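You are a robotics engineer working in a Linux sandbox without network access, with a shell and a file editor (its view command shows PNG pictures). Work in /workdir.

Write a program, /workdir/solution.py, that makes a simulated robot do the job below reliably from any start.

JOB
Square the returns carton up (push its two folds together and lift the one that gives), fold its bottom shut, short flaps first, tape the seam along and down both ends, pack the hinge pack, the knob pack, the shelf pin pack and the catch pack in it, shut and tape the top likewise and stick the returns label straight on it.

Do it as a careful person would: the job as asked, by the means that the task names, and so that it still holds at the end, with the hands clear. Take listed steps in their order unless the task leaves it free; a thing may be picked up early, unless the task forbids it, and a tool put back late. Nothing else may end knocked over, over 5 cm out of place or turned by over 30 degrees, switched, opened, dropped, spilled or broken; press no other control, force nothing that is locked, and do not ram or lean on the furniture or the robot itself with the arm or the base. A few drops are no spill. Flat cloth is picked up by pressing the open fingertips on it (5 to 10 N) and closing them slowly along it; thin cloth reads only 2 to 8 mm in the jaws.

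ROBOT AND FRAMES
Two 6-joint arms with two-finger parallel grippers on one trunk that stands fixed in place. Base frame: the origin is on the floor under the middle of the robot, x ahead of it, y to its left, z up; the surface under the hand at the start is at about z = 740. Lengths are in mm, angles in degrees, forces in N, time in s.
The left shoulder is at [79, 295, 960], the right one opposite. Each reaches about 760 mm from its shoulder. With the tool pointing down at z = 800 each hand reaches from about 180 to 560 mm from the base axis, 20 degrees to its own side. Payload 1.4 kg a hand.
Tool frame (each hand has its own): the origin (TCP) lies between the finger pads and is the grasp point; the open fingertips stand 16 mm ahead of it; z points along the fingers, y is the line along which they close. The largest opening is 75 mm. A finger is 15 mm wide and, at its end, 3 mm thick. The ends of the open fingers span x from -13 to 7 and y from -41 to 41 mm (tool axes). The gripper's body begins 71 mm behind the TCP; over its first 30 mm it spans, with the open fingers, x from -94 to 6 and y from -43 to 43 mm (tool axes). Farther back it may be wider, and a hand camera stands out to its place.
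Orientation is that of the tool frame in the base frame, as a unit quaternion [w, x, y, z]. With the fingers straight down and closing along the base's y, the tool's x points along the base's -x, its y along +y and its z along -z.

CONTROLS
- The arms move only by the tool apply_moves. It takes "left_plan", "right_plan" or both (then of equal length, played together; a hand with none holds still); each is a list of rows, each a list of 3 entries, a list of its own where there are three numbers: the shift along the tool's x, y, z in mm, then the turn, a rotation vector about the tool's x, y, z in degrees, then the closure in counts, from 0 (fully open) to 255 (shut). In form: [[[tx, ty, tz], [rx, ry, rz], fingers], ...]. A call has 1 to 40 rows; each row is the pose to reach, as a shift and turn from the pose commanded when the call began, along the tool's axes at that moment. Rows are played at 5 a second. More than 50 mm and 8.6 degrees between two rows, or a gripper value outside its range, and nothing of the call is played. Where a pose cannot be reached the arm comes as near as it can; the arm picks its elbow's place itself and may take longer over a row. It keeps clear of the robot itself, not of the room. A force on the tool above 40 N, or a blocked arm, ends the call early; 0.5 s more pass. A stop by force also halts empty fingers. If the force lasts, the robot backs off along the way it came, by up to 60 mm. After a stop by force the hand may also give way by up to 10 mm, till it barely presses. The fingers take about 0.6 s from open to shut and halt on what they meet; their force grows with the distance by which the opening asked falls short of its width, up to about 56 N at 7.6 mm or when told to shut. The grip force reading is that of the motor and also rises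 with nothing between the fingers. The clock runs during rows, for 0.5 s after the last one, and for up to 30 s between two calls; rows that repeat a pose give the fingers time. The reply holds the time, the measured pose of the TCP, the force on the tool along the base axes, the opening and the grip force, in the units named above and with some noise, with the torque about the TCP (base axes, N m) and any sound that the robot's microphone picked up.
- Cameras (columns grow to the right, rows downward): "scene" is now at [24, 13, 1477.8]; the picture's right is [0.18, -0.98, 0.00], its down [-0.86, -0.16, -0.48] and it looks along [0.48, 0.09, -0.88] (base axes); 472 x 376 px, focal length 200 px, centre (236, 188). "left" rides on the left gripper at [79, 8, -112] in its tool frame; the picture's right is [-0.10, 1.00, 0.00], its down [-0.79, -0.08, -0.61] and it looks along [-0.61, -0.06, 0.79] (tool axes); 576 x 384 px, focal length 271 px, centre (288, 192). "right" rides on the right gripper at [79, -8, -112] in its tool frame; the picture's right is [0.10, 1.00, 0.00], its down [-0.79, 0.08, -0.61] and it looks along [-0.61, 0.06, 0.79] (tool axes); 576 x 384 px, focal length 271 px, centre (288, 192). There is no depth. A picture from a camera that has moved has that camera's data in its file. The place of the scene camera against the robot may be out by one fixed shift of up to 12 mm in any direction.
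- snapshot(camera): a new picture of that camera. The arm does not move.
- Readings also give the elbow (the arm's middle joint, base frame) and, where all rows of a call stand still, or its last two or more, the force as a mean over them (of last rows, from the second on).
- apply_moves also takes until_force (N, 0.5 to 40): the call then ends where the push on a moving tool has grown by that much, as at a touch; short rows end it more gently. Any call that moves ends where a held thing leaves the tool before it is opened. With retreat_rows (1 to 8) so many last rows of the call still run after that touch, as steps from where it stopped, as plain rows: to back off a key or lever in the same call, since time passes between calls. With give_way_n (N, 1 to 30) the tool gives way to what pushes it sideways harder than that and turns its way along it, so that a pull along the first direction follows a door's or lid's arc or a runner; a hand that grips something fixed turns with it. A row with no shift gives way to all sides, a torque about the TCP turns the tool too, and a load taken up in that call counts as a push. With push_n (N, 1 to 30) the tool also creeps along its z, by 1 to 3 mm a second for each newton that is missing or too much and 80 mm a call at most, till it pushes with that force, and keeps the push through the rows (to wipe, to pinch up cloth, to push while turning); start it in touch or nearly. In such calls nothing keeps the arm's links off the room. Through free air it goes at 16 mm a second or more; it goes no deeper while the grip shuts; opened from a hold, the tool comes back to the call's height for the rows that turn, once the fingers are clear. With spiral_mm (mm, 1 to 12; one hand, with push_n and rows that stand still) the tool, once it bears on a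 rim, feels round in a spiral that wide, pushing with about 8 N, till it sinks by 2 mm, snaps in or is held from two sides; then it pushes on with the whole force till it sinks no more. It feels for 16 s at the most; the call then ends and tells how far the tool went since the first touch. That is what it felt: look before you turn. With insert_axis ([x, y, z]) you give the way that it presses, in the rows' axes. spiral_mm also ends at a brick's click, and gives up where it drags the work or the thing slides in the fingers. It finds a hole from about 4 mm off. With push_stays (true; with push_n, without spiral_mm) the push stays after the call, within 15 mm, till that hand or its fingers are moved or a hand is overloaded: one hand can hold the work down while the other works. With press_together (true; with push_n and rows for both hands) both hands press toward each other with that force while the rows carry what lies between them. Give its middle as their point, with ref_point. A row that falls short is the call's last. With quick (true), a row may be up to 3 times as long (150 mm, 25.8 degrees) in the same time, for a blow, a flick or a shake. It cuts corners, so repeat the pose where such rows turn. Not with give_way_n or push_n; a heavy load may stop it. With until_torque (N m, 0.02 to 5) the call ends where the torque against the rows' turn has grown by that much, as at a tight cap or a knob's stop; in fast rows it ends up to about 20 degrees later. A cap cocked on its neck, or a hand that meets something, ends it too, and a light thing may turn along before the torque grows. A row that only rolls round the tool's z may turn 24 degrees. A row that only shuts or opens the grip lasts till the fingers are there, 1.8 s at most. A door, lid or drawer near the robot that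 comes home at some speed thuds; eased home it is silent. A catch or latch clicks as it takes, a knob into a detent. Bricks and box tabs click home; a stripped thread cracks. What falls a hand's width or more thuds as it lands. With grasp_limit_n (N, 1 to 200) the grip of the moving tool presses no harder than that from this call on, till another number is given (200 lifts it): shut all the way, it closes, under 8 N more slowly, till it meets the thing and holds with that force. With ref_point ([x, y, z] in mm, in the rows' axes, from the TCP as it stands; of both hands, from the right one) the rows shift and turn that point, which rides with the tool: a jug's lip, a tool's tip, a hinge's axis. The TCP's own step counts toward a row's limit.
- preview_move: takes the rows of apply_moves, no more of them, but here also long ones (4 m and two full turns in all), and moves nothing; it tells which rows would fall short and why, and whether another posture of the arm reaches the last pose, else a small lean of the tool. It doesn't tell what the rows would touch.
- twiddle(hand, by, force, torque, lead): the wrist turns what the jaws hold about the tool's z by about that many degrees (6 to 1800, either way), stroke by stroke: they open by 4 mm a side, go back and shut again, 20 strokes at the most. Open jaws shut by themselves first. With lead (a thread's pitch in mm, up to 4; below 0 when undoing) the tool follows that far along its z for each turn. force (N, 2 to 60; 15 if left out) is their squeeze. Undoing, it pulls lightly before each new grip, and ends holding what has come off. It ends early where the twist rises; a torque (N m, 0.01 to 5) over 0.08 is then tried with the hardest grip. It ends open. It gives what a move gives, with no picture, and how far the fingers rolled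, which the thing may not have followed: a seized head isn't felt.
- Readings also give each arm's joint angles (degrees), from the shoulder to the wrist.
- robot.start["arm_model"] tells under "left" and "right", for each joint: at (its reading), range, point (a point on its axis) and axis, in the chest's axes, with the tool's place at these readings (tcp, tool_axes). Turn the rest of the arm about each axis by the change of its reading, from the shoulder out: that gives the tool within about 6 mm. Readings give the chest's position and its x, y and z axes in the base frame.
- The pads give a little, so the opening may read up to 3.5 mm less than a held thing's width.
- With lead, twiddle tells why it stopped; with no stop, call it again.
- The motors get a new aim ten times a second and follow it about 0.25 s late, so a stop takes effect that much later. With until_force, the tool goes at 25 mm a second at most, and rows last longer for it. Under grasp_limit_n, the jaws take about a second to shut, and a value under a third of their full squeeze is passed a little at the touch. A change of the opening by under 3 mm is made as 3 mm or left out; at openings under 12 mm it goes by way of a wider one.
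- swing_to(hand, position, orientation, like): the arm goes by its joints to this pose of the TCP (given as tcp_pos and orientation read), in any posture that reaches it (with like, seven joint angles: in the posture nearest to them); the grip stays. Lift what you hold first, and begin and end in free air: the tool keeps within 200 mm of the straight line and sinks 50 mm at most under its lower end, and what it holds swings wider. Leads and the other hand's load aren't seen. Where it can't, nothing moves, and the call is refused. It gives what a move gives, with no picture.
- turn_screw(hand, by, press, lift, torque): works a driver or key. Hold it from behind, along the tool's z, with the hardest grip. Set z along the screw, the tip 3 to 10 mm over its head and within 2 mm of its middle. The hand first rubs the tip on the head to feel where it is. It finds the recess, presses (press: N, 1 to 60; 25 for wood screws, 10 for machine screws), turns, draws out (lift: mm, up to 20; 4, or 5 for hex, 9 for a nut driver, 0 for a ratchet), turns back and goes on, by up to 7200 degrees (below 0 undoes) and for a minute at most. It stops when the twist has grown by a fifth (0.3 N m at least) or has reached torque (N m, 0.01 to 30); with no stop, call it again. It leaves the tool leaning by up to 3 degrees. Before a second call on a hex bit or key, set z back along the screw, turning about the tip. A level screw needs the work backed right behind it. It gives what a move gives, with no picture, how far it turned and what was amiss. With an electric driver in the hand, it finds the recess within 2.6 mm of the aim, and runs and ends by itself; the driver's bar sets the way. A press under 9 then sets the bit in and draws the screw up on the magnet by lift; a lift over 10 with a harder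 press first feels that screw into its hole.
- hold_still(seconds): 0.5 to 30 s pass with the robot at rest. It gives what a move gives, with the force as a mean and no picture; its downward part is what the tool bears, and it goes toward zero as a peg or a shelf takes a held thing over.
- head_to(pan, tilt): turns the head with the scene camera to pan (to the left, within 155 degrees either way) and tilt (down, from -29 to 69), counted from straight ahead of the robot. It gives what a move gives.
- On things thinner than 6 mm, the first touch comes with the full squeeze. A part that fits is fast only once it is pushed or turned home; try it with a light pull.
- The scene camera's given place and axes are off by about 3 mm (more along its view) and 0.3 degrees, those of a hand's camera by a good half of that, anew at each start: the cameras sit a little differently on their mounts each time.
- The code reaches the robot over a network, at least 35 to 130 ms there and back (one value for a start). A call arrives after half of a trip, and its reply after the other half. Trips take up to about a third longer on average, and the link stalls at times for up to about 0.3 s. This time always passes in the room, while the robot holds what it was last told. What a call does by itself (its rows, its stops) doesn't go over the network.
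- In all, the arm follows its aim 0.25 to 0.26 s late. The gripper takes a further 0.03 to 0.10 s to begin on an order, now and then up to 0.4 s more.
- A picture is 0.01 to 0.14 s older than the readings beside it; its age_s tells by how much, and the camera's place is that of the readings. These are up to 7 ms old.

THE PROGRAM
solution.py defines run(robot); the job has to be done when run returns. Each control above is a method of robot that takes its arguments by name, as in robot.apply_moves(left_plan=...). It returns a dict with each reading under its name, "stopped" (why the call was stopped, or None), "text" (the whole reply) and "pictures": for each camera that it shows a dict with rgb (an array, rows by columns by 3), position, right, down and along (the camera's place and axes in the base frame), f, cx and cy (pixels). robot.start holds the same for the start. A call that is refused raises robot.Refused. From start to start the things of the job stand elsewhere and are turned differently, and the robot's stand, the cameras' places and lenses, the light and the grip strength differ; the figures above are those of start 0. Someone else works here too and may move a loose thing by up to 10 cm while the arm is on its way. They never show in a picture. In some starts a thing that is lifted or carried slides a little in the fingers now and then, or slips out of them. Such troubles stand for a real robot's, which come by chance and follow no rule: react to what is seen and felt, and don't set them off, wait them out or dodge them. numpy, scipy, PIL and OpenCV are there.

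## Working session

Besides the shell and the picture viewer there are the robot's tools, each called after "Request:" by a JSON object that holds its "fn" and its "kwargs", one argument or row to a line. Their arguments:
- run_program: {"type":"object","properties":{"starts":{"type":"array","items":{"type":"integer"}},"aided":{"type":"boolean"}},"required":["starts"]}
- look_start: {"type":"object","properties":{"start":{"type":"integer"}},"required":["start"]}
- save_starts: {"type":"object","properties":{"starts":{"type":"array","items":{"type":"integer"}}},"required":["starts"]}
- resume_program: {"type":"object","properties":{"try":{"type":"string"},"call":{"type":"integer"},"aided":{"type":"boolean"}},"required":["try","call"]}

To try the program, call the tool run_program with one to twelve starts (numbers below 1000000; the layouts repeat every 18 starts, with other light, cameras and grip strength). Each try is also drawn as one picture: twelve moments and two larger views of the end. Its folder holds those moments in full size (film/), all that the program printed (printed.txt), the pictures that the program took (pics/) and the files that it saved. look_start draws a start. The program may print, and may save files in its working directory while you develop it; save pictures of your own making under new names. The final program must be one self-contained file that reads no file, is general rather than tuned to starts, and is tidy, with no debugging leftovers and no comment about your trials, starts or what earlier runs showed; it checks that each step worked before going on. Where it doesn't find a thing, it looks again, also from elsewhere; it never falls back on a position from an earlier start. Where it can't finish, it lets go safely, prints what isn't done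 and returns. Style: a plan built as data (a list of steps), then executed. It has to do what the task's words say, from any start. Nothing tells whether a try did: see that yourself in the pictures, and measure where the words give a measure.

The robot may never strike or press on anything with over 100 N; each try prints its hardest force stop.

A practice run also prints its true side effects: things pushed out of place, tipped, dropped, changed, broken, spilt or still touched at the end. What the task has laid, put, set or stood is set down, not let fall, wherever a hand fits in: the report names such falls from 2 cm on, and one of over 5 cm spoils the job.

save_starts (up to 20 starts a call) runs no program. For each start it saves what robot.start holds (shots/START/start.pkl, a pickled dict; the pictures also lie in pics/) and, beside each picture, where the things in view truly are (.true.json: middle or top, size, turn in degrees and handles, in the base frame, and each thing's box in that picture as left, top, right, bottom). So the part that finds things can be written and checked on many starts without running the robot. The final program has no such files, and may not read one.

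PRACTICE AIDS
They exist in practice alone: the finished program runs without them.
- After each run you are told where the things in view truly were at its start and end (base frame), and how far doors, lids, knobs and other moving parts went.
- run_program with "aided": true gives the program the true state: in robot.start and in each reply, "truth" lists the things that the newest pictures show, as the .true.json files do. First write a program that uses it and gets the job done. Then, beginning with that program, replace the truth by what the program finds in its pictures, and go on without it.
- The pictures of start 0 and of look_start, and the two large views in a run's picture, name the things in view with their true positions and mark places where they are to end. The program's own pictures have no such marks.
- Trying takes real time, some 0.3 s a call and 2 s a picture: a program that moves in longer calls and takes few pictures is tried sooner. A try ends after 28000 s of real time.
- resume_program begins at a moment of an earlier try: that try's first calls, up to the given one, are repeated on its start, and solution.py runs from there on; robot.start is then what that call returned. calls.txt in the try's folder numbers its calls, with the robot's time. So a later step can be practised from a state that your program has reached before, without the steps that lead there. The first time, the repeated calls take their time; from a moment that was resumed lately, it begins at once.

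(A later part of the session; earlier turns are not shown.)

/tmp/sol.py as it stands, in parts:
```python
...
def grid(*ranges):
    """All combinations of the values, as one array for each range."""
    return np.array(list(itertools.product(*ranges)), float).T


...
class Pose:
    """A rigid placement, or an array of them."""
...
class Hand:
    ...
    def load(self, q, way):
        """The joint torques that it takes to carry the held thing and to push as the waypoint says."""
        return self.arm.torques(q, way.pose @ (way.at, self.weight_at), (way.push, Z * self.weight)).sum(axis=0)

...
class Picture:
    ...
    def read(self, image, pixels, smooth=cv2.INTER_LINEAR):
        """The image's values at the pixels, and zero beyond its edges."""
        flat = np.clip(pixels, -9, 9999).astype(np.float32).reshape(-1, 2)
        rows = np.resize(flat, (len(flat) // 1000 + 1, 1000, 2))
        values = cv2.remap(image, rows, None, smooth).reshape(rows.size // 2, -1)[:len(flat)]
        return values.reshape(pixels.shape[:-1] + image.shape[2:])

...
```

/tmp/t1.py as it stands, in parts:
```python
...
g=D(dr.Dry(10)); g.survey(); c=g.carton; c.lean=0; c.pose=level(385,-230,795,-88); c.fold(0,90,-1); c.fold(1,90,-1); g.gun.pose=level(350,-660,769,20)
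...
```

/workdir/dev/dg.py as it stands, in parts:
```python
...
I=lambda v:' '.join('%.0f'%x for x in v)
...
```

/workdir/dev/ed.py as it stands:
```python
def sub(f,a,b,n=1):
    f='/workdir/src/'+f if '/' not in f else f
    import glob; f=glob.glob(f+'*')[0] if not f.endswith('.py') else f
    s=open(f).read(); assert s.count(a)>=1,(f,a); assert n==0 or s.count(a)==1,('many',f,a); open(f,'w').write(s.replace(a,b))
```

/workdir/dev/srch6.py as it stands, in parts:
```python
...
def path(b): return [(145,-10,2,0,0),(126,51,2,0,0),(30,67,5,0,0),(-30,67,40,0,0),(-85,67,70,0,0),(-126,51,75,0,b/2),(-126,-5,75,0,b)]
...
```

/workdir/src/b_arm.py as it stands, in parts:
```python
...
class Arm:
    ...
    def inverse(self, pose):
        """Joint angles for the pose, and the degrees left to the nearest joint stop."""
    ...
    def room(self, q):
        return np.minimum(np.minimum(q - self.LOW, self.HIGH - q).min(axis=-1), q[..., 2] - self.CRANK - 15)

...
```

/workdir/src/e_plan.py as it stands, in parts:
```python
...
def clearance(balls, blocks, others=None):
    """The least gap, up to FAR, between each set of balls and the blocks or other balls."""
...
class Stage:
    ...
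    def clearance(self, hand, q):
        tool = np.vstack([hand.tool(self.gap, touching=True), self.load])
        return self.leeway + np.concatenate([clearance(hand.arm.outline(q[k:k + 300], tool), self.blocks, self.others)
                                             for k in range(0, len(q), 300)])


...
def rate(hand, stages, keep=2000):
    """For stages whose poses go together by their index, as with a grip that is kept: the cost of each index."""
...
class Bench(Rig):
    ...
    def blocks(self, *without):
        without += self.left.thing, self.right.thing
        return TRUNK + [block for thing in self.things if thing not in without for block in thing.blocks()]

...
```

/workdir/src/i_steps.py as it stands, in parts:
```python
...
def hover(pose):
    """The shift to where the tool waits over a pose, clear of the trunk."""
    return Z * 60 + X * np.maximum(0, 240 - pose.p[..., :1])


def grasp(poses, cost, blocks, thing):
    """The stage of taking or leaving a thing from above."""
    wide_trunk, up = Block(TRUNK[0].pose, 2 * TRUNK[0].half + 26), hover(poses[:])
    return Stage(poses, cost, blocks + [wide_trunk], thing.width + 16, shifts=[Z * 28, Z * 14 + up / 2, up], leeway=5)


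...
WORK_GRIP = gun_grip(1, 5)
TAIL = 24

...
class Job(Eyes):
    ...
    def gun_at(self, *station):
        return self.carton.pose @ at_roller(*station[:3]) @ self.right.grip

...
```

```bash
cd /workdir; cat dev/dg.py; cat sm lg dr drall; cat dev/tails.py; ls dev
```

```text
# debugging layer over the tidy sources
import sys,pickle,os,time,glob,builtins,zlib
sys.path.insert(0,'/workdir/src')
import importlib
for _m in sorted(glob.glob('/workdir/src/?_*.py')): _last=importlib.import_module(os.path.basename(_m)[:-3]); globals().update({k:v for k,v in vars(_last).items() if not k.startswith('__')})
DRY=os.environ.get('DRY')
def log(*a,**k):
    with open('log.txt','a') as f: builtins.print(*a,file=f)
if not DRY: print=_last.print=log
np.set_printoptions(precision=1,suppress=True,linewidth=220)
cv2.setNumThreads(1)
I=lambda v:' '.join('%.0f'%x for x in v)
TRUE={'carton':'returns carton','tape gun':'red tape gun','leaflet':'carton leaflet'}
TB={0:(540,-148),1:(495,-248),2:(537,-197),3:(539,-254),4:(632,-204),5:(547,-153),6:(634,-202),7:(543,-250),8:(588,-95),9:(536,-202),10:(502,-100),11:(546,-99),12:(536,-101),13:(547,-101),14:(583,-96),15:(584,-201),16:(540,-253),17:(546,-205)}
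class Spy:
    def __init__(s,robot):
        s.r=robot; s.start=robot.start; s.Refused=robot.Refused; s.n=0; s.truth={}; s.fresh={}; s.note(robot.start,0)
    def note(s,r,snap):
        if not snap: s.fresh={}
        if r.get('truth') is not None and (snap or not s.truth): s.fresh.update({t['name']:t for t in r['truth']}); s.truth.update(s.fresh)
    def __getattr__(s,name):
        def f(**kw):
            r=getattr(s.r,name)(**kw)
            if name!='preview_move': s.n+=1
            if name=='snapshot' and 'heard' in r.get('text',''): print('    (between calls)',[l for l in r['text'].split('\n') if 'heard' in l])
            s.note(r,name=='snapshot'); return r
        return f
def slim(p):
    q=copy.copy(p); q.hand=None
    for k in('edges','wide_edges','halved'): vars(q).pop(k,None)
    return q
def true_carton(T,old,gauge):
    """the carton by the truth, in the convention nearest to the old one"""
    W={k.split()[2]:t for k,t in T.items() if k.endswith('wall')}; out=[]
    for k,t in W.items():
        c,z=vec(*t['centre']),unit(vec(*t['axis'])); e=unit(vec(*t['pivot'])-c); a=180-t['now'] if k=='back' else t['now']
        if k=='back': u=e; d=rot(z,a)@u; n=np.cross(z,u); m=c-80*d-2*n
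        else: d=e if k=='left' else -e; u=rot(z,-a)@d; sg=1 if k=='left' else -1; m=c+sg*110*u+sg*2*np.cross(d,z)
        out.append((m,u,z,d))
    if not out: return None
    m,x,z,d=np.mean(out,axis=0); x0,z0=x,z
    z=z*np.sign(z@old.pose.R[:,2]+1e-6); x=x*np.sign(x@old.pose.R[:,0]+1e-6)
    P=Pose(m,axes(z,np.cross(z,x))); c=old.at(gauge@P); d=d*np.sign(d@P.R[:,1]); c.lean=atan2d(d@P.R[:,0],d@P.R[:,1])
    for k,t in T.items():
        if k.endswith('flap'):
            w=k.split(); end=(1 if w[3]=='bottom' else -1)*int(np.sign(z@z0)); kind=int(w[2] in('front','back'))
            side=(1 if w[2] in('right','back') else -1)*int(np.sign(np.cross(z0,x0)@P.R[:,1]) if kind else np.sign(x0@x))
            c.angles[end,kind,side]=t['now']
    return c
def why(hand,st,q):
    tool=np.vstack([hand.tool(st.gap,touching=True),st.load]); b=hand.arm.outline(q,tool); o=[(k.gaps(b).min(),'B'+I(k.pose.p)+'/'+I(2*k.half),b[k.gaps(b).argmin()],k.gaps(b).argmin()) for k in st.blocks]
    if st.others is not None:
        d=norm(b[:,None,:3]-st.others[:,:3])-b[:,None,3]-st.others[:,3]; i,j=np.unravel_index(d.argmin(),d.shape); o.append((d.min(),'other '+I(st.others[j]),b[i],i))
    m=min(o,key=lambda t:t[0]); return f'{m[0]:.0f} {m[1]} ball {m[3]}/{len(b)} {I(m[2])}'
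WHY=os.environ.get('WHY','@')
class D(Worker):
    verbose=False; mem={}; gauge=Pose(); watching=False; cheat=True; looks_=0
    def __init__(s,robot):
        super().__init__(Spy(robot)); s.t0=time.time()
    SKIP=('robot','reading','t0','mem','verbose','watching','cheat')
    def keep(s):
        if DRY: return
        s.mem[s.robot.n]=zlib.compress(pickle.dumps((s.robot.truth,{k:v for k,v in s.__dict__.items() if k not in s.SKIP})))
        with open('states.pk','ab') as f: pickle.dump((s.robot.n,s.mem[s.robot.n]),f)
    def mark(s,n):
        if DRY: return print('=',n,end=' ') if n not in('slide','stand_up','shift 55','park_gun') else print('=',n,I(s.carton.pose.p if n!='park_gun' else s.gun.pose.p),I([(s.carton if n!='park_gun' else s.gun).pose.yaw]),end=' ')
        s.keep(); print(f'== {n} at call {s.robot.n}, clock {s.reading["clock"]:.0f}, real {time.time()-s.t0:.0f}, cpu {time.process_time():.0f}')
    def act(s,*a):
        n=s.robot.n; super().act(*a)
        if s.robot.n>n or DRY: s.mark(' '.join(map(str,a)))
    def recover(s):
        if DRY: raise Failure('dry')
        super().recover(); s.mark('recovered')
    def carry_out(s,words,actions):
        print(f'STEP {[p[0] for p in PLAN+[(words,0)]].index(words)} {words} {s.robot.n}') if not DRY else 0; return super().carry_out(words,actions)
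    def look_at_flaps(s):
        if DRY: return
        b=dict(s.carton.angles); super().look_at_flaps()
        if max(abs(b[k]-s.carton.angles[k]) for k in b)>13: print('   flaps',I(list(b.values())[:4]),'->',I(list(s.carton.angles.values())[:4]))
    def resume(s,run,call):
        with open(glob.glob(f'/workdir/runs/{run}*/states.pk')[0],'rb') as f:
            while f.peek(1):
                k,v=pickle.load(f)
                if k<=call: s.mem[k]=v
        if not DRY:
            with open('states.pk','wb') as f:
                for kv in s.mem.items(): pickle.dump(kv,f)
        T,rest=pickle.loads(zlib.decompress(s.mem[max(s.mem)])); s.robot.n=call; s.robot.truth=T; s.__dict__.update(rest)
        for h in s.hands:
            if DRY: s.robot.r.set(h)
            else: h.update(s.reading)
        return s
    def play(s,rows,options):
        for hand,ws in rows.items():
            m=min([hand.arm.inverse(w.pose)[1] for w in ws]+[99])
            if m<2: print('  !! room',hand.name,round(m,1))
        try: super().play(rows,options)
        except Failure:
            for hand in rows: s.show(hand)
            print('    STOP',s.robot.n,(s.reading['stopped'] or str([l for l in s.reading['text'].split('\n') if 'reach' in l]))[:300]); s.keep(); raise
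        if s.verbose:
            for hand in rows: s.show(hand)
        known=('clock','left_','right_','chest','head pan','left joints','right joints','stopped','stops so far')
        ex=[l for l in s.reading['text'].split('\n') if l and not l.startswith(known)]
        if ex: print('    TEXT',s.robot.n,ex)
        s.keep()
    def anchor(s,hand):
        e=lambda:I(hand.nominal.forward(hand.q).p-hand.sent.p); a=e(); super().anchor(hand); print('    anchor',hand.name,a,'->',e(),hand.adrift)
    def plan(s,hand,stages,what,**o):
        poses,cost=choose(hand,stages,**o)
        if cost>LOUD:
            r=[hand.arm.inverse(p) for p in poses]
            c=[st.clearance(hand,q[None])[0] for (q,_),st in zip(r,stages)]
            print(f'  plan {hand.name[0]} {what}: cost {cost:.0f} room {I([x[1] for x in r])} clear {I(c)}')
            if WHY in what: [print('\n      ',why(hand,st,q),'tool',I(p.p),I(p.R[:,2]*10)) for (q,_),st,p in zip(r,stages,poses)]
        if cost>=1e3: raise Failure(f"the {hand.name} hand has no room to {what}")
        return poses
    def plan_grip(s,stages,what,hands=None):
        cost,hand=min(((rate(hand,stages),hand) for hand in hands or s.hands),key=lambda o:o[0].min()); i=cost.argmin()
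        if cost[i]>LOUD:
            al=[((st.poses+sh)[i],st) for st in stages for sh in st.shifts]
            r=[hand.arm.inverse(p) for p,st in al]
            c=[st.clearance(hand,q[None])[0] for (q,_),(_,st) in zip(r,al)]
            print(f'  grip {hand.name[0]} {what}: cost {cost[i]:.0f} room {I([x[1] for x in r])} clear {I(c)}')
            if WHY in what: [print('      ',why(hand,st,q),'tool',I(p.p),I(p.R[:,2]*10)) for (q,_),(p,st) in zip(r,al)]
        if cost[i]>=1e3: raise Failure(f"no hand has room to {what}")
        return hand,[st.poses[i] for st in stages]
    def travel(s,hand,pose,*a,**k):
        try: super().travel(hand,pose,*a,**k)
        except Failure as e:
            if 'no free way' in str(e):
                for nm,p in(('from',hand.aim.pose),('to',pose)):
                    q,room=hand.arm.inverse(p); b=hand.arm.outline(q,hand.tool(a[0] if a and not hand.thing else None))
                    c={t.name[:6]:int(clearance(b,t.blocks())) for t in s.things if t is not hand.thing}; c['trunk']=int(clearance(b,TRUNK)); c['other']=int(clearance(b,[],s.other(hand).outline()))
                    print('   NOWAY',nm,I(p.p),'room %.0f'%room,{k:v for k,v in c.items() if v<15})
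            raise
    def show(s,hand):
        p=hand.pose(); a=hand.aim.pose
        print(f"[{s.robot.n}] {hand.name[0]} p={I(p.p)} e={I(p.p-a.p)}|{I(rotvec(p.R@a.R.T))} F={I(hand.force)} g={hand.gap:.0f}/{hand.squeeze:.0f} q={I(hand.q)}")
    def snap(s,c,name):
        if not DRY: p=s.picture(c); cv2.imwrite(name+'.png',p.rgb[:,:,::-1]); pickle.dump(slim(p),open(name+'.pkl','wb'))
    def true(s,th,T=None):
        T=s.robot.fresh if T is None else T
        if th.name=='carton': return true_carton(T,th,s.gauge)
        t=T.get(TRUE.get(th.name,th.name))
        if t and 'centre' in t:
            tw=th.at(s.gauge@level(*t['centre'],t['yaw'])); tw.tilt=t.get('tilt')
            if th.turn==90 and tw.pose.R[:,0]@th.pose.R[:,0]<0: tw.pose=tw.pose@Pose(R=rot(Z,180))
            return tw
    def tell(s,th,tr):
        o=f'{th.name[:6]} {I(th.pose.p)} y{th.pose.yaw:.0f}'
        up=lambda c:[c.lean,*list(c.angles.values())[:4]]
        if th.name=='carton': o+=' ['+I(up(th))+']'
        if tr:
            o+=f' ERR {I(th.pose.p-tr.pose.p)}|{I(rotvec(th.pose.R@tr.pose.R.T))}'+(f' tilt{tr.tilt}' if getattr(tr,'tilt',0) else '')
            if th.name=='carton': o+=' ['+I(np.subtract(up(th),up(tr)))+']'
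        return o
    def accept(s,thing,found,share,pictures):
        tr=s.true(found) if s.things and hasattr(s,'surveyed') else None
        if hasattr(s,'surveyed'):
            with open(f'look{s.robot.n}.pk','wb') as f: pickle.dump(dict(thing=thing,found=found,true=tr,pictures=[slim(p) for p in pictures[-3:]],screens=s.screens(thing),T=s.robot.fresh),f)
            print(f'   look {s.robot.n} {"".join(p.camera[0] for p in pictures)} {share:.2f}',s.tell(found,tr),'moved',I(thing.pose.distance(found.pose)))
        if s.cheat and tr and thing.name=='carton':
            if max(found.pose.distance(tr.pose))>5 or abs(found.lean-tr.lean)>5 or share<=thing.sure: print('      (truth used)'); found=tr; share=1
        return super().accept(thing,found,share,pictures)
    def survey(s):
        if DRY:
            T=s.robot.truth; s.carton.turn=60; s.things=[s.table,s.carton,s.leaflet,s.feeder,s.gun,*s.packs.values()]; s.table.pose=level(*TB[s.robot.r.n],740,0)
            for th in s.things[1:]:
                t=T[TRUE.get(th.name,th.name)]; th.pose=level(*t['centre'],t['yaw'])
            s.carton.pose=s.carton.pose@Pose((80,0,4.5),rot(X,90)); s.aside(); return
        super().survey(); s.surveyed=True
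        E=[(th.pose.p,tr.pose.p) for th in s.things[3:] for tr in [s.true(th,s.robot.truth)] if tr]
        if E:
            a,b=np.array(E).transpose(1,0,2); w=np.array([1,3,.5,.5,.5,.5])[:len(a)]; ca,cb=w@a/w.sum(),w@b/w.sum(); da,db=(a-ca)[:,:2],(b-cb)[:,:2]
            yaw=atan2d(w@(db[:,0]*da[:,1]-db[:,1]*da[:,0]),w@(da*db).sum(1)); s.gauge=Pose(ca*(1,1,0),rot(Z,yaw))@Pose(-cb*(1,1,0))
            print('  gauge',I((ca-cb)),'%.1f'%yaw,'errs',' '.join('%.0f'%norm(th.pose.p-tr.pose.p) for th in s.things[1:] for tr in [s.true(th,s.robot.truth)] if tr))
    def look(s,thing): return Pose() if DRY else super().look(thing)
    def bare_of_tape(s):
        if not DRY: return super().bare_of_tape()
        for out,h in ((-X,s.left),(X,s.right)): s.peek(s.carton.pose@(114*out+32*Z),-s.carton.pose.R@(out+.8*Z),(200,250,300),[h])
        return []
    def picture(s,*a): return None if DRY else super().picture(*a)
    def label_at(s,p): return False if DRY else super().label_at(p)
    def inspect_label(s): return DRY or super().inspect_label()
    def follows(s,thing): return True if DRY else super().follows(thing)
    def glance(s,thing): return True if DRY else super().glance(thing)
    def check_grip(s,hand):
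        if DRY: return 0,0
        r=super().check_grip(hand); print('      slip',I(r),'gap %.1f/%.0f'%(hand.gap,hand.squeeze)); return r
    def watch(s,tag):
        if DRY: return
        if not s.watching: return print('   ##',tag,'F',I(s.left.force),'|',I(s.right.force)) if str(tag).startswith(('floor','miss','label','follows')) else where(s,tag) if tag=='roll' and s.robot.start.get('truth') else 0
        s.robot.snapshot(camera='scene'); c=s.true(s.carton)
        print('   ##',s.robot.n,tag,c and s.tell(c,None),c and 'z '+I(c.pose.R[:,2]*100),'F',I(s.left.force),'|',I(s.right.force))
    def pick(s,hand,thing,pose):
        if DRY: s.robot.r.width[hand.name]=thing.width-2
        r=super().pick(hand,thing,pose)
        if DRY: s.robot.r.width[hand.name]=0
        return r
if DRY: _last.ATTEMPTS=1
LOUD=int(os.environ.get('LOUD',30))
def away(g):
    if not DRY: g.snap('scene','end')
    g.robot.head_to(pan=150,tilt=-20)
def steps(g,a=0,b=99):
    try: left=g.work(PLAN[a:b])
    except Exception: import traceback; print(traceback.format_exc()[-900:]); left=[('crash',0)]
    print('END',g.robot.n,'%.0f'%g.reading['clock'],'NOT DONE '+left[0][0] if left else 'done')
def where(g,tag=''):
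    g.robot.snapshot(camera='scene'); h=g.right; t=g.robot.fresh.get('red tape gun'); c=g.true(g.carton,g.robot.truth) or g.carton
    F=h.pose()@h.grip.inv(); o=''
    if t and t.get('handles'):
        m,hd=g.gauge@vec(*t['centre']),g.gauge@vec(*t['handles'][0]); a,b=unit(F.R@vec(-93,-18.5,0)),unit(hd-m)
        R=rot(np.cross(a,b)+1e-9,np.degrees(np.arccos(min(1,a@b))))@F.R; G=c.pose.inv()@Pose(m,R); o=f'true {I(G@Gun.ROLLER)} t{atan2d(G.R[2,1],G.R[0,1]):.0f}'
    G=g.carton.pose.inv()@F; A=g.carton.pose.inv()@h.aim.pose@h.grip.inv()
    print('  ',g.robot.n,tag,o,'| fk',I(G@Gun.ROLLER),'t%.0f'%atan2d(G.R[2,1],G.R[0,1]),'| aim',I(A@Gun.ROLLER),'F',I(c.pose.R.T@h.force),'c',I(g.carton.pose.inv()@c.pose.p))
def ends(g,tag,which='L'):
    c=g.carton.pose
    for nm,t,w,h in (("T",(0,0,55),-Z,g.left),("R",(114,0,20),c.R@vec(-1,0,-.8),g.right),("L",(-114,0,20),c.R@vec(1,0,-.8),g.left)):
        if nm in which: p=g.peek(c@t,w,(200,250,300),[h]); cv2.imwrite(tag+nm+".png",p.rgb[:,:,::-1]); pickle.dump((slim(p),g.carton),open(tag+nm+".pkl","wb"))
#!/usr/bin/env python3
# summary of the last n runs' logs: troubles and big errors only
import sys,glob,re
n=int(sys.argv[1]) if len(sys.argv)>1 else 1
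for d in sorted(glob.glob('/workdir/runs/*'))[-n:]:
    print('##',d[14:]); last=''; seen={}
    try: L=open(d+'/log.txt').read().split('\n')
    except Exception as e: print(e); continue
    for l in L:
        s=l.strip()
        if s.startswith('=='): last=s[3:].split(', clock')[0].replace(' at call','@'); continue
        if s.startswith(('STEP','##','[','plan','grip','gauge','!!','STOP')) or not s: continue
        if s.startswith('look'):
            m=re.search(r'ERR ([-\d ]+)\|([-\d ]+)',s); sh=float(s.split()[3]); mv=[float(x) for x in s.split('moved')[1].split()]
            e=max(abs(float(x)) for x in m.group(1).split()) if m else 0; a=abs(float(m.group(2).split()[2])) if m else 0
            if e<7 and a<5 and sh>.62 and mv[0]<20 and mv[1]<15: continue
        m=re.match(r'\d+ (\w+) true (\S+) (\S+) (\S+) .*aim (\S+) (\S+) (\S+)',s)
        if m and max(abs(float(m[k])-float(m[k+3])) for k in(2,3,4))<17: continue
        if s.startswith('anchor') or s.endswith("['heard: snap']"): continue
        if s.startswith('slip'):
            if max(float(x) for x in s.split()[1:3])<8: continue
        if s.startswith(('TEXT','(between')) and not re.search('thud|crack|tear|snap|crush|left the',s): continue
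        key=re.sub(r'[-\d. ]','',s)[:40]; seen[key]=seen.get(key,0)+1
        if seen[key]>3: continue
        print(' ',('('+last+') ' if last else '')+s[:int(sys.argv[2]) if len(sys.argv)>2 else 150]); last=''
#!/bin/bash
d=$(ls -d /workdir/runs/* | tail -${1:-1} | head -1); echo $d; cat $d/log.txt | cut -c1-${2:-190}
#!/usr/bin/env python3
# dry run of solution.py: perfect tracking; prints reach warnings
import os,sys,pickle,tempfile
os.environ['DRY']='1'; sys.path[:0]=['/workdir/dev','/workdir']
from dg import *
import lay
LEAF={6:(819,-231,-90),13:(757,-68,-89)}
class Dry:
    class Refused(Exception): pass
    def __init__(s,n=5):
        s.n=n; s.start=pickle.load(open(f'/workdir/shots/{n}/start.pkl','rb')); T={**lay.load(n),**pickle.load(open(f'/workdir/sv/{n}/truth.pk','rb'))}
        if 'carton leaflet' not in T: T['carton leaflet']=dict(name='carton leaflet',centre=(*LEAF[n][:2],873),yaw=LEAF[n][2])
        s.start['truth']=list(T.values()); s.r=dict(s.start); s.r['text']=''; s.r['stopped']=None; s.r['truth']=None; s.width={h:0 for h in HANDS}
        s.cmd={h:Arm(h).forward(np.delete(np.array(s.r[h+'_joint angles']),2)) for h in HANDS}
    def set(s,h): s.r[h.name+'_joint angles']=list(np.insert(h.q,2,0)); s.r[h.name+'_finger_gap']=h.gap; s.cmd[h.name]=h.sent
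    def apply_moves(s,**kw):
        for h in HANDS:
            if h+'_plan' in kw:
                p,r,c=kw[h+'_plan'][-1]; s.cmd[h]=s.cmd[h]@Pose(p,from_rotvec(r)); n=len(kw[h+'_plan'])
                s.r[h+'_joint angles']=list(np.insert(Arm(h).inverse(s.cmd[h])[0],2,0)); s.r[h+'_finger_gap']=max(s.width[h],round(75*(1-c/255),1))
        s.r['clock']+=n/5+.6
        return dict(s.r)
    def hold_still(s,**kw): return dict(s.r)
    head_to=snapshot=hold_still
if __name__=='__main__':
    import solution
    os.chdir(tempfile.mkdtemp())
    for n in sys.argv[1:] or [5]: print('#### layout',n); solution.run(Dry(int(n)))
#!/bin/bash
export OMP_NUM_THREADS=1
L=(${@:-$(seq 0 17)}); h=$(( (${#L[@]}+1)/2 ))
python3 -u ./dr ${L[@]:0:$h} > /tmp/dA.txt 2>&1 & 
: > /tmp/dB.txt; [ ${#L[@]} -gt 1 ] && python3 -u ./dr ${L[@]:$h} > /tmp/dB.txt 2>&1; wait
cat /tmp/dA.txt /tmp/dB.txt | sed -e 's/= survey //; s/= \(make_room\|square\|tip_short\|fold_short [0-9]*\|fold_long -*1\|crease_long\|stow [a-z ]*pack\|lay_over\|set_upright\) //g; s/ 769 / /; s/ 746 / /; s/ 874 / /; s/ 795 / /; s/= //g' | tr '\n' ' ' | sed 's/#### layout/\n/g; s/   */  /g' | cut -c1-${W:-420}
# tails.py pkl... : rectified end walls
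import os,sys; os.environ['DRY']='1'; sys.path[:0]=['/workdir/dev']
from dg import *
out=[]
for f in sys.argv[1:]:
    p,c=pickle.load(open(f,'rb')); k=f[-5]
    if k=='T': y,x=np.mgrid[90:-90:-.5,-120:120:.5]; P=np.stack([x,y,0*x+55],-1)
    else: z,y=np.mgrid[70:-70:-.5,-90:90:.5]; P=np.stack([0*y+(114 if k=='R' else -114),y*(1 if k=='R' else -1),z],-1)
    im=p.read(p.rgb,p.project(c.pose@P))[:,:,::-1].copy()
    if k!='T':
        for zz in range(-55,56,10): r=int((70-zz)*2); cv2.line(im,(0,r),(40,r),(255,0,0)); cv2.putText(im,str(zz),(42,r+4),0,.35,(255,0,0))
    out.append(np.pad(im,((0,360-len(im)),(0,4),(0,0))))
cv2.imwrite('/tmp/a.png',np.hstack(out))
__pycache__
arms.py
ba.py
ba1.py
ba2.py
base0.py
calall.py
core.py
crop.py
dbg.py
design.py
dg.py
dry.py
ed.py
f.py
fitarm.py
fitfk.py
fitk.py
gunm.py
hyp.py
lay.py
lib1.py
lk.py
m.py
mos.py
orth18.py
outl.py
packs.py
park.py
rp.py
shape.py
srch1.py
srch2.py
srch3.py
srch4.py
srch5.py
srch6.py
st.py
state
sv.py
t_turn.py
tails.py
tips.py
tmp1.py
top.py
tr.py
two.py
why.py
z.py
```

```bash
cd /workdir; cp -r src bak/src_2125; sed -i 's/^TAIL = 24/TAIL = 4/' src/i_steps.py; POST="ends(g,'e','TRL')" ./mk 099_start21 260 5 6; cat solution.py; grep -n "STEP\|==" runs/099_start21/log.txt | head -30
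```

```text
import sys; sys.path.insert(0,'/workdir/dev')
from dg import *
def run(robot):
    g=D(robot); L,R=g.hands; g.watching=False; g.cheat=False
    g.resume('099_start21',260); L,R=g.hands
    
    steps(g,5,6)
    ends(g,'e','TRL')
    away(g)
1:STEP 0 find the things 0
3:== survey at call 34, clock 68, real 174, cpu 32
4:STEP 1 lay the tape gun ready 34
11:== park_gun at call 51, clock 119, real 239, cpu 34
12:STEP 2 square the carton up 51
16:== recovered at call 64, clock 149, real 272, cpu 36
20:== recovered at call 74, clock 167, real 295, cpu 38
33:== make_room at call 109, clock 221, real 388, cpu 43
37:== slide at call 124, clock 254, real 444, cpu 50
41:== square at call 147, clock 310, real 550, cpu 52
42:STEP 3 stand it bottom up 147
46:== stand_up at call 162, clock 342, real 610, cpu 55
47:STEP 4 fold the bottom shut 162
50:== shift 134 at call 176, clock 362, real 653, cpu 60
53:== tip_short at call 192, clock 387, real 696, cpu 63
57:== fold_short 142 at call 211, clock 413, real 743, cpu 67
60:== fold_long 1 at call 230, clock 447, real 812, cpu 69
63:== fold_long -1 at call 244, clock 465, real 846, cpu 71
66:== crease_long at call 260, clock 486, real 882, cpu 75
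67:STEP 5 tape the bottom 260
99:== recovered at call 330, clock 610, real 1192, cpu 82
100:STEP 6 turn the carton over 330
104:== recovered at call 338, clock 618, real 1201, cpu 83
108:== recovered at call 346, clock 626, real 1211, cpu 84
112:== recovered at call 354, clock 634, real 1220, cpu 84
116:== recovered at call 362, clock 642, real 1231, cpu 85
120:== recovered at call 370, clock 651, real 1241, cpu 85
122:STEP 15 take the hands away 370
123:== free_hands at call 376, clock 659, real 1250, cpu 85
```

Request:
{"fn": "resume_program", "kwargs": {
  "try": "099_start21",
  "call": 260,
  "aided": true
}}

```text
start 21: the program ran to its end; ended at 688 s after 131 calls; force stops 0; side effects: none; picture: runs/112_start21/film.png
truly, at the start (base frame, mm): returns carton middle [341.0, -226.0, 742.0], turned -96.0 degrees; hinge pack middle [286.0, -1.0, 760.0], turned -114.0 degrees; returns carton inside top [294.0, -221.0, 823.0], turned -96.0 degrees; knob pack middle [285.0, 108.0, 759.0], turned -19.0 degrees; shelf pin pack middle [421.0, -38.0, 755.0], turned 47.0 degrees; catch pack middle [370.0, 232.0, 757.0], turned 30.0 degrees; returns label middle [526.0, 141.0, 815.0], turned -126.0 degrees; returns carton left bottom flap middle [255.0, -187.0, 748.0], turned to 0.0 degrees (shut 90.0, open 0.0); returns carton left wall middle [344.0, -196.0, 748.0], turned to 2.0 degrees (shut 90.0, open 0.0); returns carton front bottom flap middle [248.0, -217.0, 742.0], turned to 0.0 degrees (shut 90.0, open 0.0); returns carton left top flap middle [434.0, -205.0, 748.0], turned to 0.0 degrees (shut 90.0, open 0.0); returns carton front top flap middle [434.0, -236.0, 742.0], turned to 0.0 degrees (shut 90.0, open 0.0); returns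 carton back bottom flap middle [232.0, -376.0, 751.0], turned to 0.0 degrees (shut 90.0, open 0.0); returns carton back wall middle [325.0, -385.0, 751.0], turned to 178.0 degrees (shut 90.0, open 0.0); label feeder middle [547.0, 126.0, 777.0], turned -126.0 degrees; returns carton back top flap middle [418.0, -395.0, 751.0], turned to 0.0 degrees (shut 90.0, open 0.0)
truly, at the end (base frame, mm): returns carton middle [321.0, -144.0, 874.0], turned -89.0 degrees; returns carton inside top [402.0, -142.0, 921.0], turned -89.0 degrees; returns carton left bottom flap middle [401.0, -71.0, 923.0], turned to 90.0 degrees (shut 90.0, open 0.0); returns carton left wall middle [400.0, -31.0, 874.0], turned to 89.4 degrees (shut 90.0, open 0.0); returns carton front bottom flap middle [361.0, -143.0, 927.0], turned to 90.2 degrees (shut 90.0, open 0.0); returns carton back bottom flap middle [444.0, -142.0, 927.0], turned to 90.3 degrees (shut 90.0, open 0.0); returns carton left top flap middle [400.0, -31.0, 784.0], turned to 0.8 degrees (shut 90.0, open 0.0); returns carton back wall middle [484.0, -141.0, 874.0], turned to 90.6 degrees (shut 90.0, open 0.0); returns carton front top flap middle [320.0, -144.0, 780.0], turned to -0.7 degrees (shut 90.0, open 0.0); carton leaflet middle [633.0, -207.0, 873.0], turned -91.0 degrees
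truly, parts that move: returns carton left bottom flap turns from 90 (shut) to 0 (open) degrees: 0 at the start, -1.5 to 132.8 on the way, 90 at the end; returns carton left wall turns from 90 (shut) to 0 (open) degrees: 2 at the start, 2 to 135 on the way, 89.4 at the end; returns carton front bottom flap turns from 90 (shut) to 0 (open) degrees: 0 at the start, -15.6 to 90.3 on the way, 90.2 at the end; returns carton left top flap turns from 90 (shut) to 0 (open) degrees: 0 at the start, 0 to 3.1 on the way, 0.8 at the end; returns carton front top flap turns from 90 (shut) to 0 (open) degrees: 0 at the start, -1.4 to 5.9 on the way, -0.7 at the end; returns carton back bottom flap turns from 90 (shut) to 0 (open) degrees: 0 at the start, -19.5 to 90.3 on the way, 90.3 at the end; returns carton back wall turns from 90 (shut) to 0 (open) degrees: 178 at the start, 45 to 178 on the way, 90.6 at the end; returns carton back top flap turns from 90 (shut) to 0 (open) degrees: 0 at the start, -0.6 to 5.4 on the way, 1.4 at the end
```

```bash
cd /workdir; ./lg; python3 dev/tails.py runs/112*/eL.pkl runs/112*/eR.pkl runs/112*/eT.pkl
```

```text
/workdir/runs/112_start21
STEP 5 tape the bottom 260
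   look 265 slr 0.73 carton 409 -126 873 y-95 [0 86 86 46 48] ERR 0 -1 -1|0 0 2 [-1 -2 -1 0 2] moved 1 1
   ## follows 0.71 [  1.   3. -20.  -2.   0.   1.] F 4 10 -1 | -1 -12 -3
   ## follows 0.71 [  1.   6. -19.  -2.   0.   1.] F 5 11 -1 | -0 -10 0
   ## follows 0.73 [  1.  14. -18.  -2.   0.   1.] F 1 10 0 | -1 -8 1
   ## follows 0.75 [-0. 11. -9.  1. -1.  1.] F 4 9 -4 | -2 -7 1
   ## follows 0.71 [  1.   9. -14.  -1.  -0.   0.] F 4 10 -4 | -3 -8 1
   ## follows 0.73 [  1.  10. -15.  -1.  -0.   0.] F 4 10 -3 | -0 -8 1
   ## follows 0.74 [  2.  11. -16.  -1.  -0.   0.] F 4 10 -2 | 0 -9 1
   ## follows 0.75 [  2.  11. -15.  -1.  -1.   0.] F 4 10 -3 | -1 -9 1
   ## follows 0.74 [  2.  10. -14.  -0.  -0.  -0.] F 3 9 -2 | -2 -8 2
   ## follows 0.73 [ 2. 11. -6.  0. -1. -0.] F 1 13 3 | -1 -10 1
   look 291 slr 0.73 carton 398 -131 874 y-89 [0 86 86 46 47] ERR 1 -2 -0|0 0 1 [-1 -1 -2 0 2] moved 8 0
== shift 134 at call 291, clock 518, real 66, cpu 7
   look 295 sr 0.79 tape g 349 -659 769 y20 ERR 2 1 0|-0 -0 -0 moved 1 0
   look 300 sr 0.81 tape g 347 -659 823 y20 ERR 1 0 -1|0 1 -1 moved 3 1
      slip 3 1 gap 21.8/58
   look 303 sl 0.78 carton 397 -130 872 y-89 [0 87 86 45 45] ERR -0 -1 -2|0 0 1 [-1 -1 -1 -0 0] moved 2 0
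   look 308 sl 0.75 carton 398 -133 873 y-90 [1 76 86 92 91] ERR 0 -4 -1|0 0 1 [1 -14 -4 2 0] moved 4 1
   look 311 slr 0.77 tape g 404 -338 1017 y-107 ERR 3 -1 -4|51 -78 -51 tilt89 moved 5 1
      slip 5 1 gap 21.8/58
   313 roll true 138 -0 10 t2 | fk 139 -0 4 t3 | aim 140 -0 4 F 1 3 -3 c -5 0 1
    TEXT 314 ['heard: rip']
   315 roll true 125 -2 8 t2 | fk 127 -1 4 t4 | aim 126 0 4 F 8 0 -5 c -5 0 1
    TEXT 316 ['heard: rip']
   317 roll true 125 0 45 t2 | fk 128 0 42 t4 | aim 126 1 42 F 7 -0 -7 c -5 0 1
   319 roll true 113 0 76 t-0 | fk 116 1 72 t1 | aim 128 0 70 F -1 -1 -7 c -5 0 1
   321 roll true 96 -4 72 t1 | fk 96 -2 69 t2 | aim 100 0 69 F 2 -1 -6 c -5 0 1
    TEXT 322 ['heard: rip']
   323 roll true 94 -3 68 t1 | fk 93 3 68 t3 | aim 95 1 66 F 1 -0 5 c -5 0 1
    TEXT 324 ['heard: rip, rip']
   325 roll true 51 -3 67 t3 | fk 48 3 68 t4 | aim 42 -1 66 F 1 -2 2 c -5 0 1
   327 roll true 46 -5 67 t3 | fk 42 1 69 t4 | aim 37 -3 66 F 2 -1 1 c -5 0 1
    TEXT 330 ['heard: rip, rip']
   331 roll true 1 -4 67 t30 | fk -3 1 68 t31 | aim -10 -0 64 F 3 0 5 c -5 -1 1
    TEXT 332 ['heard: rip, rip, rip']
   333 roll true -42 -8 65 t61 | fk -44 -4 70 t63 | aim -55 -0 63 F 6 -2 4 c -5 -2 1
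    TEXT 334 ['heard: rip, rip']
   335 roll true -81 -4 65 t84 | fk -86 -0 70 t86 | aim -89 2 63 F 5 -2 4 c -5 -2 1
    TEXT 336 ['heard: rip']
   337 roll true -102 1 63 t84 | fk -108 3 70 t86 | aim -109 2 63 F 6 -2 4 c -5 -2 1
   339 roll true -108 -3 66 t83 | fk -115 0 66 t84 | aim -113 0 66 F 2 -0 -2 c -5 -2 1
   341 roll true -135 -5 63 t82 | fk -140 -0 65 t84 | aim -139 0 66 F 7 -1 -4 c -5 -2 1
   343 roll true -135 -5 36 t82 | fk -141 -2 39 t84 | aim -139 0 36 F 0 0 -3 c -5 -2 1
    TEXT 346 ['heard: rip']
   347 roll true -127 -13 32 t85 | fk -126 0 26 t84 | aim -126 -0 36 F -12 1 -7 c 7 4 1
   349 roll true -127 -15 41 t84 | fk -125 0 35 t84 | aim -126 -0 43 F -7 1 -6 c 7 4 1
    TEXT 350 ['heard: rip']
   351 roll true -128 -16 29 t77 | fk -125 -2 24 t77 | aim -126 -1 22 F -12 1 -5 c 8 4 1
   353 roll true -128 -14 27 t76 | fk -124 -1 20 t77 | aim -126 1 16 F 0 -2 -2 c 8 4 1
    TEXT 354 ['heard: rip']
   355 roll true -127 -12 2 t69 | fk -122 1 -2 t69 | aim -126 2 -8 F -13 1 -4 c 8 4 1
    TEXT 359 ['heard: snap']
   look 363 sr 0.82 tape g 350 -660 835 y19 ERR 1 1 -2|-1 -1 -0 tilt2 moved 6 3
      slip 3 2 gap 21.8/58
   look 370 s 0.66 carton 402 -142 874 y-89 [1 89 90 89 106] moved 9 1
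== tape at call 377, clock 652, real 345, cpu 14
STEP 15 take the hands away 377
== aside at call 379, clock 659, real 351, cpu 14
END 379 659 done
```

View /tmp/a.png

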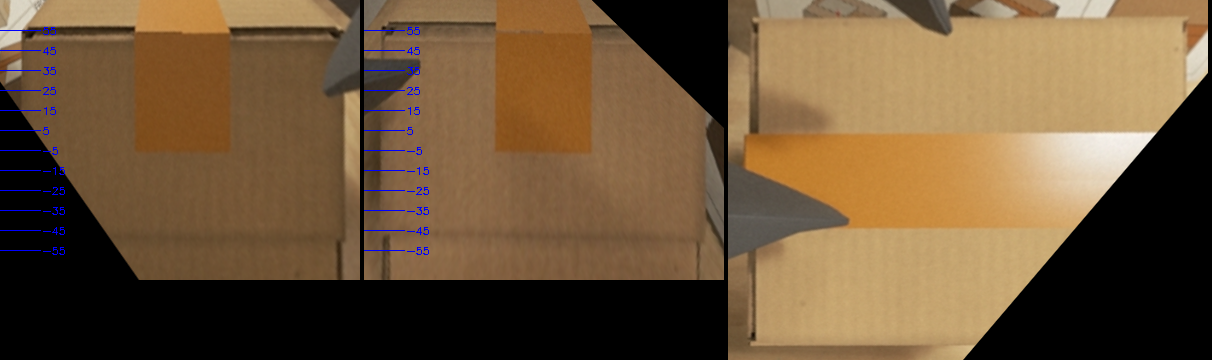

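```bash
cd /workdir; cat dev/ed.py; cat > /tmp/e.py <<'EOF'
import sys; sys.path.insert(0,'/workdir/dev')
from ed import sub
sub('i','TAIL = 4\n','')
sub('i','self.gun_at(165, TAIL, 3)','self.gun_at(165, 14, 3)')
sub('i','(140, TAIL, 3, 0, 0), (126, TAIL, 3, -7, 0)','(140, 14, 3, 0, 0), (126, 14, 3, -7, 0)')
sub('i','(-126, 15, 77, 7, 0), (-126, -6, 68, 7, 0)','(-126, 20, 78, 7, 0), (-126, 4, 70, 7, 0)')
sub('i','self.gun_at(-130, -4, 68)','self.gun_at(-130, 6, 70)')
sub('i','((-140, -4, 55), (-175, 15, 40), (-175, 100, 30))','((-140, 6, 55), (-175, 22, 40), (-175, 100, 30))')
sub('i','stations = (165, 0, 3), (126, 65, 3), (-10, 64, 30), (-80, 63, 84), (-140, 36, 85), (-126, -6, 68), (-175, 15, 40)','stations = (165, 14, 3), (126, 65, 3), (-10, 64, 30), (-80, 63, 84), (-140, 36, 85), (-126, 4, 70), (-175, 22, 40)')
EOF
python3 /tmp/e.py; cat /tmp/t1.py; ./mk - 0 0 99; WHY="move the knob" LOUD=30 ./dr 10 2>&1 | cut -c1-260
```

```text
def sub(f,a,b,n=1):
    f='/workdir/src/'+f if '/' not in f else f
    import glob; f=glob.glob(f+'*')[0] if not f.endswith('.py') else f
    s=open(f).read(); assert s.count(a)>=1,(f,a); assert n==0 or s.count(a)==1,('many',f,a); open(f,'w').write(s.replace(a,b))
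import os,sys; os.environ['DRY']='1'; sys.path[:0]=['/workdir/dev','/workdir']
from dg import *
import dg; dg.LOUD=25
import importlib.machinery as M; dr=M.SourceFileLoader('dr','/workdir/dr').load_module()
g=D(dr.Dry(10)); g.survey(); c=g.carton; c.lean=0; c.pose=level(385,-230,795,-88); c.fold(0,90,-1); c.fold(1,90,-1); g.gun.pose=level(350,-660,769,20)
p=g.packs['knob pack']; print(I(p.pose.p),p.pose.yaw); g.things.remove(g.packs['hinge pack']); t=time.time(); g.bring(p); print(I(p.pose.p),time.time()-t)
#### layout 10
= survey = park_gun 350 -660 769 20 = make_room = slide 410 -200 746 -94 = square   grip l stand the carton up: cost 55 room 13 17 23 31 46 36 35 33 31 25 clear 22 6 24 13 8 8 8 7 6 40
= stand_up 430 -120 874 -86 = shift 134 = tip_short   plan l fold the flaps: cost 31 room 53 55 56 49 52 55 54 clear 36 16 16 16 16 15 8
= fold_short 142 = fold_long 1 = fold_long -1 = crease_long = shift 134 = tape   grip l stand the carton up: cost 42 room 33 34 42 49 69 33 36 30 23 7 clear 13 17 32 22 20 20 20 19 18 40
= turn_over = stow hinge pack   grip l move the knob pack: cost 1070 room 23 24 29 34 26 26 26 26 clear 13 -0 0 21 9 9 12 21
       8 B30 0 885/266 836 56 ball 163/191 166 319 842 8 tool 197 274 775 -1 -5 -9
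       -5 B30 0 885/266 836 56 ball 163/191 166 319 870 8 tool 197 274 803 -1 -5 -9
       -5 B30 0 885/266 836 56 ball 61/191 158 297 866 0 tool 219 274 819 -1 -5 -9
       16 B30 0 885/266 836 56 ball 61/191 179 297 882 0 tool 240 274 835 -1 -5 -9
       4 B381 -118 884/81 150 4 ball 189/191 299 -82 898 34 tool 370 34 775 4 2 -9
       4 B381 -118 884/81 150 4 ball 189/191 299 -82 926 34 tool 370 34 803 4 2 -9
       7 B381 -118 884/81 150 4 ball 189/191 299 -82 942 34 tool 370 34 819 4 2 -9
       16 B381 -118 884/81 150 4 ball 189/191 299 -82 958 34 tool 370 34 835 4 2 -9
pack the knob pack: no hand has room to move the knob pack
= free_hands END 200 501 NOT DONE pack the knob pack
```

```bash
cd /workdir; cat > /tmp/e.py <<'EOF'
import sys; sys.path.insert(0,'/workdir/dev')
from ed import sub
sub('i','''        index, turn, end, along, lean, skew = grid(np.argsort(cost)[:30], (0, 180), (0, 180), (-12, 0, 12),
                                                   range(-30, 46, 15), (-9, 0, 9))
        index = index.astype(int)
        grips = Pose(along[:, None] * X + Z * (pack.size[2] / 2 - 3), rot(Z, end) @ rot(X, skew) @ DOWN @ rot(Y, -lean))
        places, cost = places[index] @ Pose(R=rot(Z, turn)), cost[index] + lean ** 2 / 400 + along ** 2 / 100 + skew ** 2 / 4
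        stages = [grasp(pack.pose @ grips, cost, self.blocks(pack), pack), grasp(places @ grips, 0, self.blocks(pack), pack)]
''','''        end, along, lean, skew = grid((0, 180), (-12, 0, 12), range(-30, 46, 15), range(-12, 13, 4))
        grips = Pose(along[:, None] * X + Z * (pack.size[2] / 2 - 3), rot(Z, end) @ rot(X, skew) @ DOWN @ rot(Y, -lean))
        taking = grasp(pack.pose @ grips, lean ** 2 / 400 + along ** 2 / 100 + skew ** 2 / 4, self.blocks(pack), pack)
        effort = np.min([rate(hand, [taking]) for hand in self.hands], axis=0)
        place, turn, grip = grid(np.argsort(cost)[:30], (0, 180), np.argsort(effort)[:40]).astype(int)
        stages = [grasp(poses @ grips[grip], (cost[place] + effort[grip]) / 2, self.blocks(pack), pack)
                  for poses in (pack.pose, places[place] @ Pose(R=rot(Z, turn)))]
''')
EOF
python3 /tmp/e.py; WHY="move the knob" python3 /tmp/t1.py 2>&1 | cut -c1-260
```

```text
196 262 759 83.0
  grip l move the knob pack: cost 2128 room 23 24 29 35 22 22 22 22 clear 11 0 3 25 30 44 45 45
       6 B30 0 885/266 836 56 ball 163/191 169 306 844 8 tool 196 262 775 -1 -5 -9
       -5 B30 0 885/266 836 56 ball 71/191 140 289 862 0 tool 196 262 803 -1 -5 -9
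       -2 B30 0 885/266 836 56 ball 61/191 161 284 870 0 tool 218 262 819 -1 -5 -9
       20 B30 0 885/266 836 56 ball 61/191 183 284 886 0 tool 240 262 835 -1 -5 -9
       25 B502 -100 690/900 2000 100 ball 125/191 257 61 765 0 tool 380 60 775 5 2 -9
       39 B381 -118 884/81 150 4 ball 189/191 308 -46 933 34 tool 380 60 803 5 2 -9
       43 B381 -118 884/81 150 4 ball 189/191 308 -46 949 34 tool 380 60 819 5 2 -9
       49 B381 -118 884/81 150 4 ball 189/191 308 -46 965 34 tool 380 60 835 5 2 -9
Traceback (most recent call last):
  File "/tmp/t1.py", line 6, in <module>
    p=g.packs['knob pack']; print(I(p.pose.p),p.pose.yaw); g.things.remove(g.packs['hinge pack']); t=time.time(); g.bring(p); print(I(p.pose.p),time.time()-t)
                                                                                                                  ~~~~~~~^^^
  File "/workdir/src/i_steps.py", line 520, in bring
    self.carry(pack, places, 4 * self.takes(pack, places)[1].reshape(-1, 2).min(axis=1) + (x - 380) ** 2 / 3000)
    ~~~~~~~~~~^^^^^^^^^^^^^^^^^^^^^^^^^^^^^^^^^^^^^^^^^^^^^^^^^^^^^^^^^^^^^^^^^^^^^^^^^^^^^^^^^^^^^^^^^^^^^^^^^^
  File "/workdir/src/i_steps.py", line 509, in carry
    hand, (start, end) = self.plan_grip(stages, f"move the {pack.name}")
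                         ~~~~~~~~~~~~~~^^^^^^^^^^^^^^^^^^^^^^^^^^^^^^^^^
  File "/workdir/dev/dg.py", line 126, in plan_grip
    if cost[i]>=1e3: raise Failure(f"no hand has room to {what}")
                     ^^^^^^^^^^^^^^^^^^^^^^^^^^^^^^^^^^^^^^^^^^^^
a_geo.Failure: no hand has room to move the knob pack
```

```bash
cd /workdir; cat > /tmp/t2.py <<'EOF'
exec(open('/tmp/t1.py').read().split('t=time')[0])
pack=p
end, along, lean, skew = grid((0, 180), (-20,-12, 0, 12,20), range(-60, 61, 10), range(-24, 25, 4))
grips = Pose(along[:, None] * X + Z * (pack.size[2] / 2 - 3), rot(Z, end) @ rot(X, skew) @ DOWN @ rot(Y, -lean))
st=grasp(pack.pose @ grips,0,g.blocks(pack),pack); h=g.left
Q=[h.arm.inverse(st.poses+s) for s in st.shifts]; room=np.min([r for _,r in Q],0); C=np.array([st.clearance(h,q) for q,_ in Q]); c=C.min(0)
for sk in sorted(set(skew)):
    m=np.flatnonzero((skew==sk)&(room>6))
    if len(m): i=m[c[m].argmax()]; print(sk,end[i],along[i],lean[i],'room %.0f'%room[i],I(C[:,i]))
EOF
python3 /tmp/t2.py; python3 - <<'EOF'
import sys,pickle; sys.path[:0]=['/workdir/dev']; import lay
for n in range(18):
    T={**lay.load(n),**pickle.load(open(f'/workdir/sv/{n}/truth.pk','rb'))}
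    print(n,[(k[:3],int(t['centre'][0]),int(t['centre'][1]),int(t['yaw'])) for k,t in T.items() if k.endswith('pack') and t['centre'][0]<270])
EOF
```

```text
196 262 759 83.0
-24.0 180.0 20.0 40.0 room 7 9 4 21 42
-20.0 180.0 20.0 30.0 room 15 3 -0 19 40
-16.0 180.0 0.0 40.0 room 9 -3 -5 13 35
-12.0 180.0 -12.0 -40.0 room 28 3 -3 -1 15
-8.0 0.0 20.0 -40.0 room 27 -2 -2 2 17
-4.0 0.0 20.0 -40.0 room 29 8 -2 -1 19
0.0 0.0 20.0 -40.0 room 30 16 2 2 22
4.0 0.0 20.0 -40.0 room 32 11 5 5 25
8.0 0.0 20.0 -40.0 room 34 7 1 8 29
12.0 0.0 0.0 -40.0 room 32 3 -3 10 31
16.0 0.0 20.0 -40.0 room 29 -1 -2 14 32
20.0 0.0 20.0 -30.0 room 29 13 -1 17 35
24.0 0.0 20.0 -20.0 room 27 10 3 22 43
0 []
1 [('kno', 254, 265, -139), ('she', 241, 73, -28)]
2 []
3 []
4 []
5 []
6 []
7 [('hin', 256, 36, 85), ('kno', 262, 186, -84)]
8 []
9 []
10 [('hin', 223, 143, -3), ('kno', 196, 262, 83)]
11 []
12 [('kno', 267, 240, -113)]
13 [('cat', 264, 356, 121)]
14 []
15 []
16 [('kno', 232, 146, 123)]
17 []
```

```bash
cd /workdir; cat > /tmp/e.py <<'EOF'
import sys; sys.path.insert(0,'/workdir/dev')
from ed import sub
sub('i','grid((0, 180), (-12, 0, 12), range(-30, 46, 15), range(-12, 13, 4))','grid((0, 180), range(-18, 19, 9), range(-40, 41, 10), range(-12, 13, 4))')
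sub('i','shifts=[Z * 28, Z * 14 + up / 2, up], leeway=5)','shifts=[Z * 24, Z * 12 + up / 2, up], leeway=5)')
sub('i','pose + hover(pose), pose + Z * 28, pose, step=11','pose + hover(pose), pose + Z * 24, pose, step=11')
sub('i','[pose + hover(pose), pose + Z * 28, pose]','[pose + hover(pose), pose + Z * 24, pose]')
EOF
python3 /tmp/e.py; WHY="move the knob" python3 /tmp/t1.py 2>&1 | cut -c1-260
```

```text
196 262 759 83.0
  grip l move the knob pack: cost 77 room 32 32 36 36 31 30 30 30 clear 11 6 5 25 11 15 15 16
       6 B502 -100 690/900 2000 100 ball 125/191 272 375 746 0 tool 198 280 775 -1 -6 -8
       1 B30 0 885/266 836 56 ball 163/191 172 335 860 8 tool 198 280 799 -1 -6 -8
       -0 B30 0 885/266 836 56 ball 61/191 163 310 864 0 tool 219 280 817 -1 -6 -8
       20 B30 0 885/266 836 56 ball 61/191 183 310 882 0 tool 240 280 835 -1 -6 -8
       6 B502 -100 690/900 2000 100 ball 125/191 244 32 746 0 tool 364 31 775 6 3 -8
       10 B303 -233 888/81 216 4 ball 189/191 270 -91 901 34 tool 364 31 799 6 3 -8
       10 B303 -233 888/81 216 4 ball 189/191 270 -91 919 34 tool 364 31 817 6 3 -8
       11 B303 -233 888/81 216 4 ball 189/191 270 -91 937 34 tool 364 31 835 6 3 -8
380 40 759 1.0261213779449463
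```

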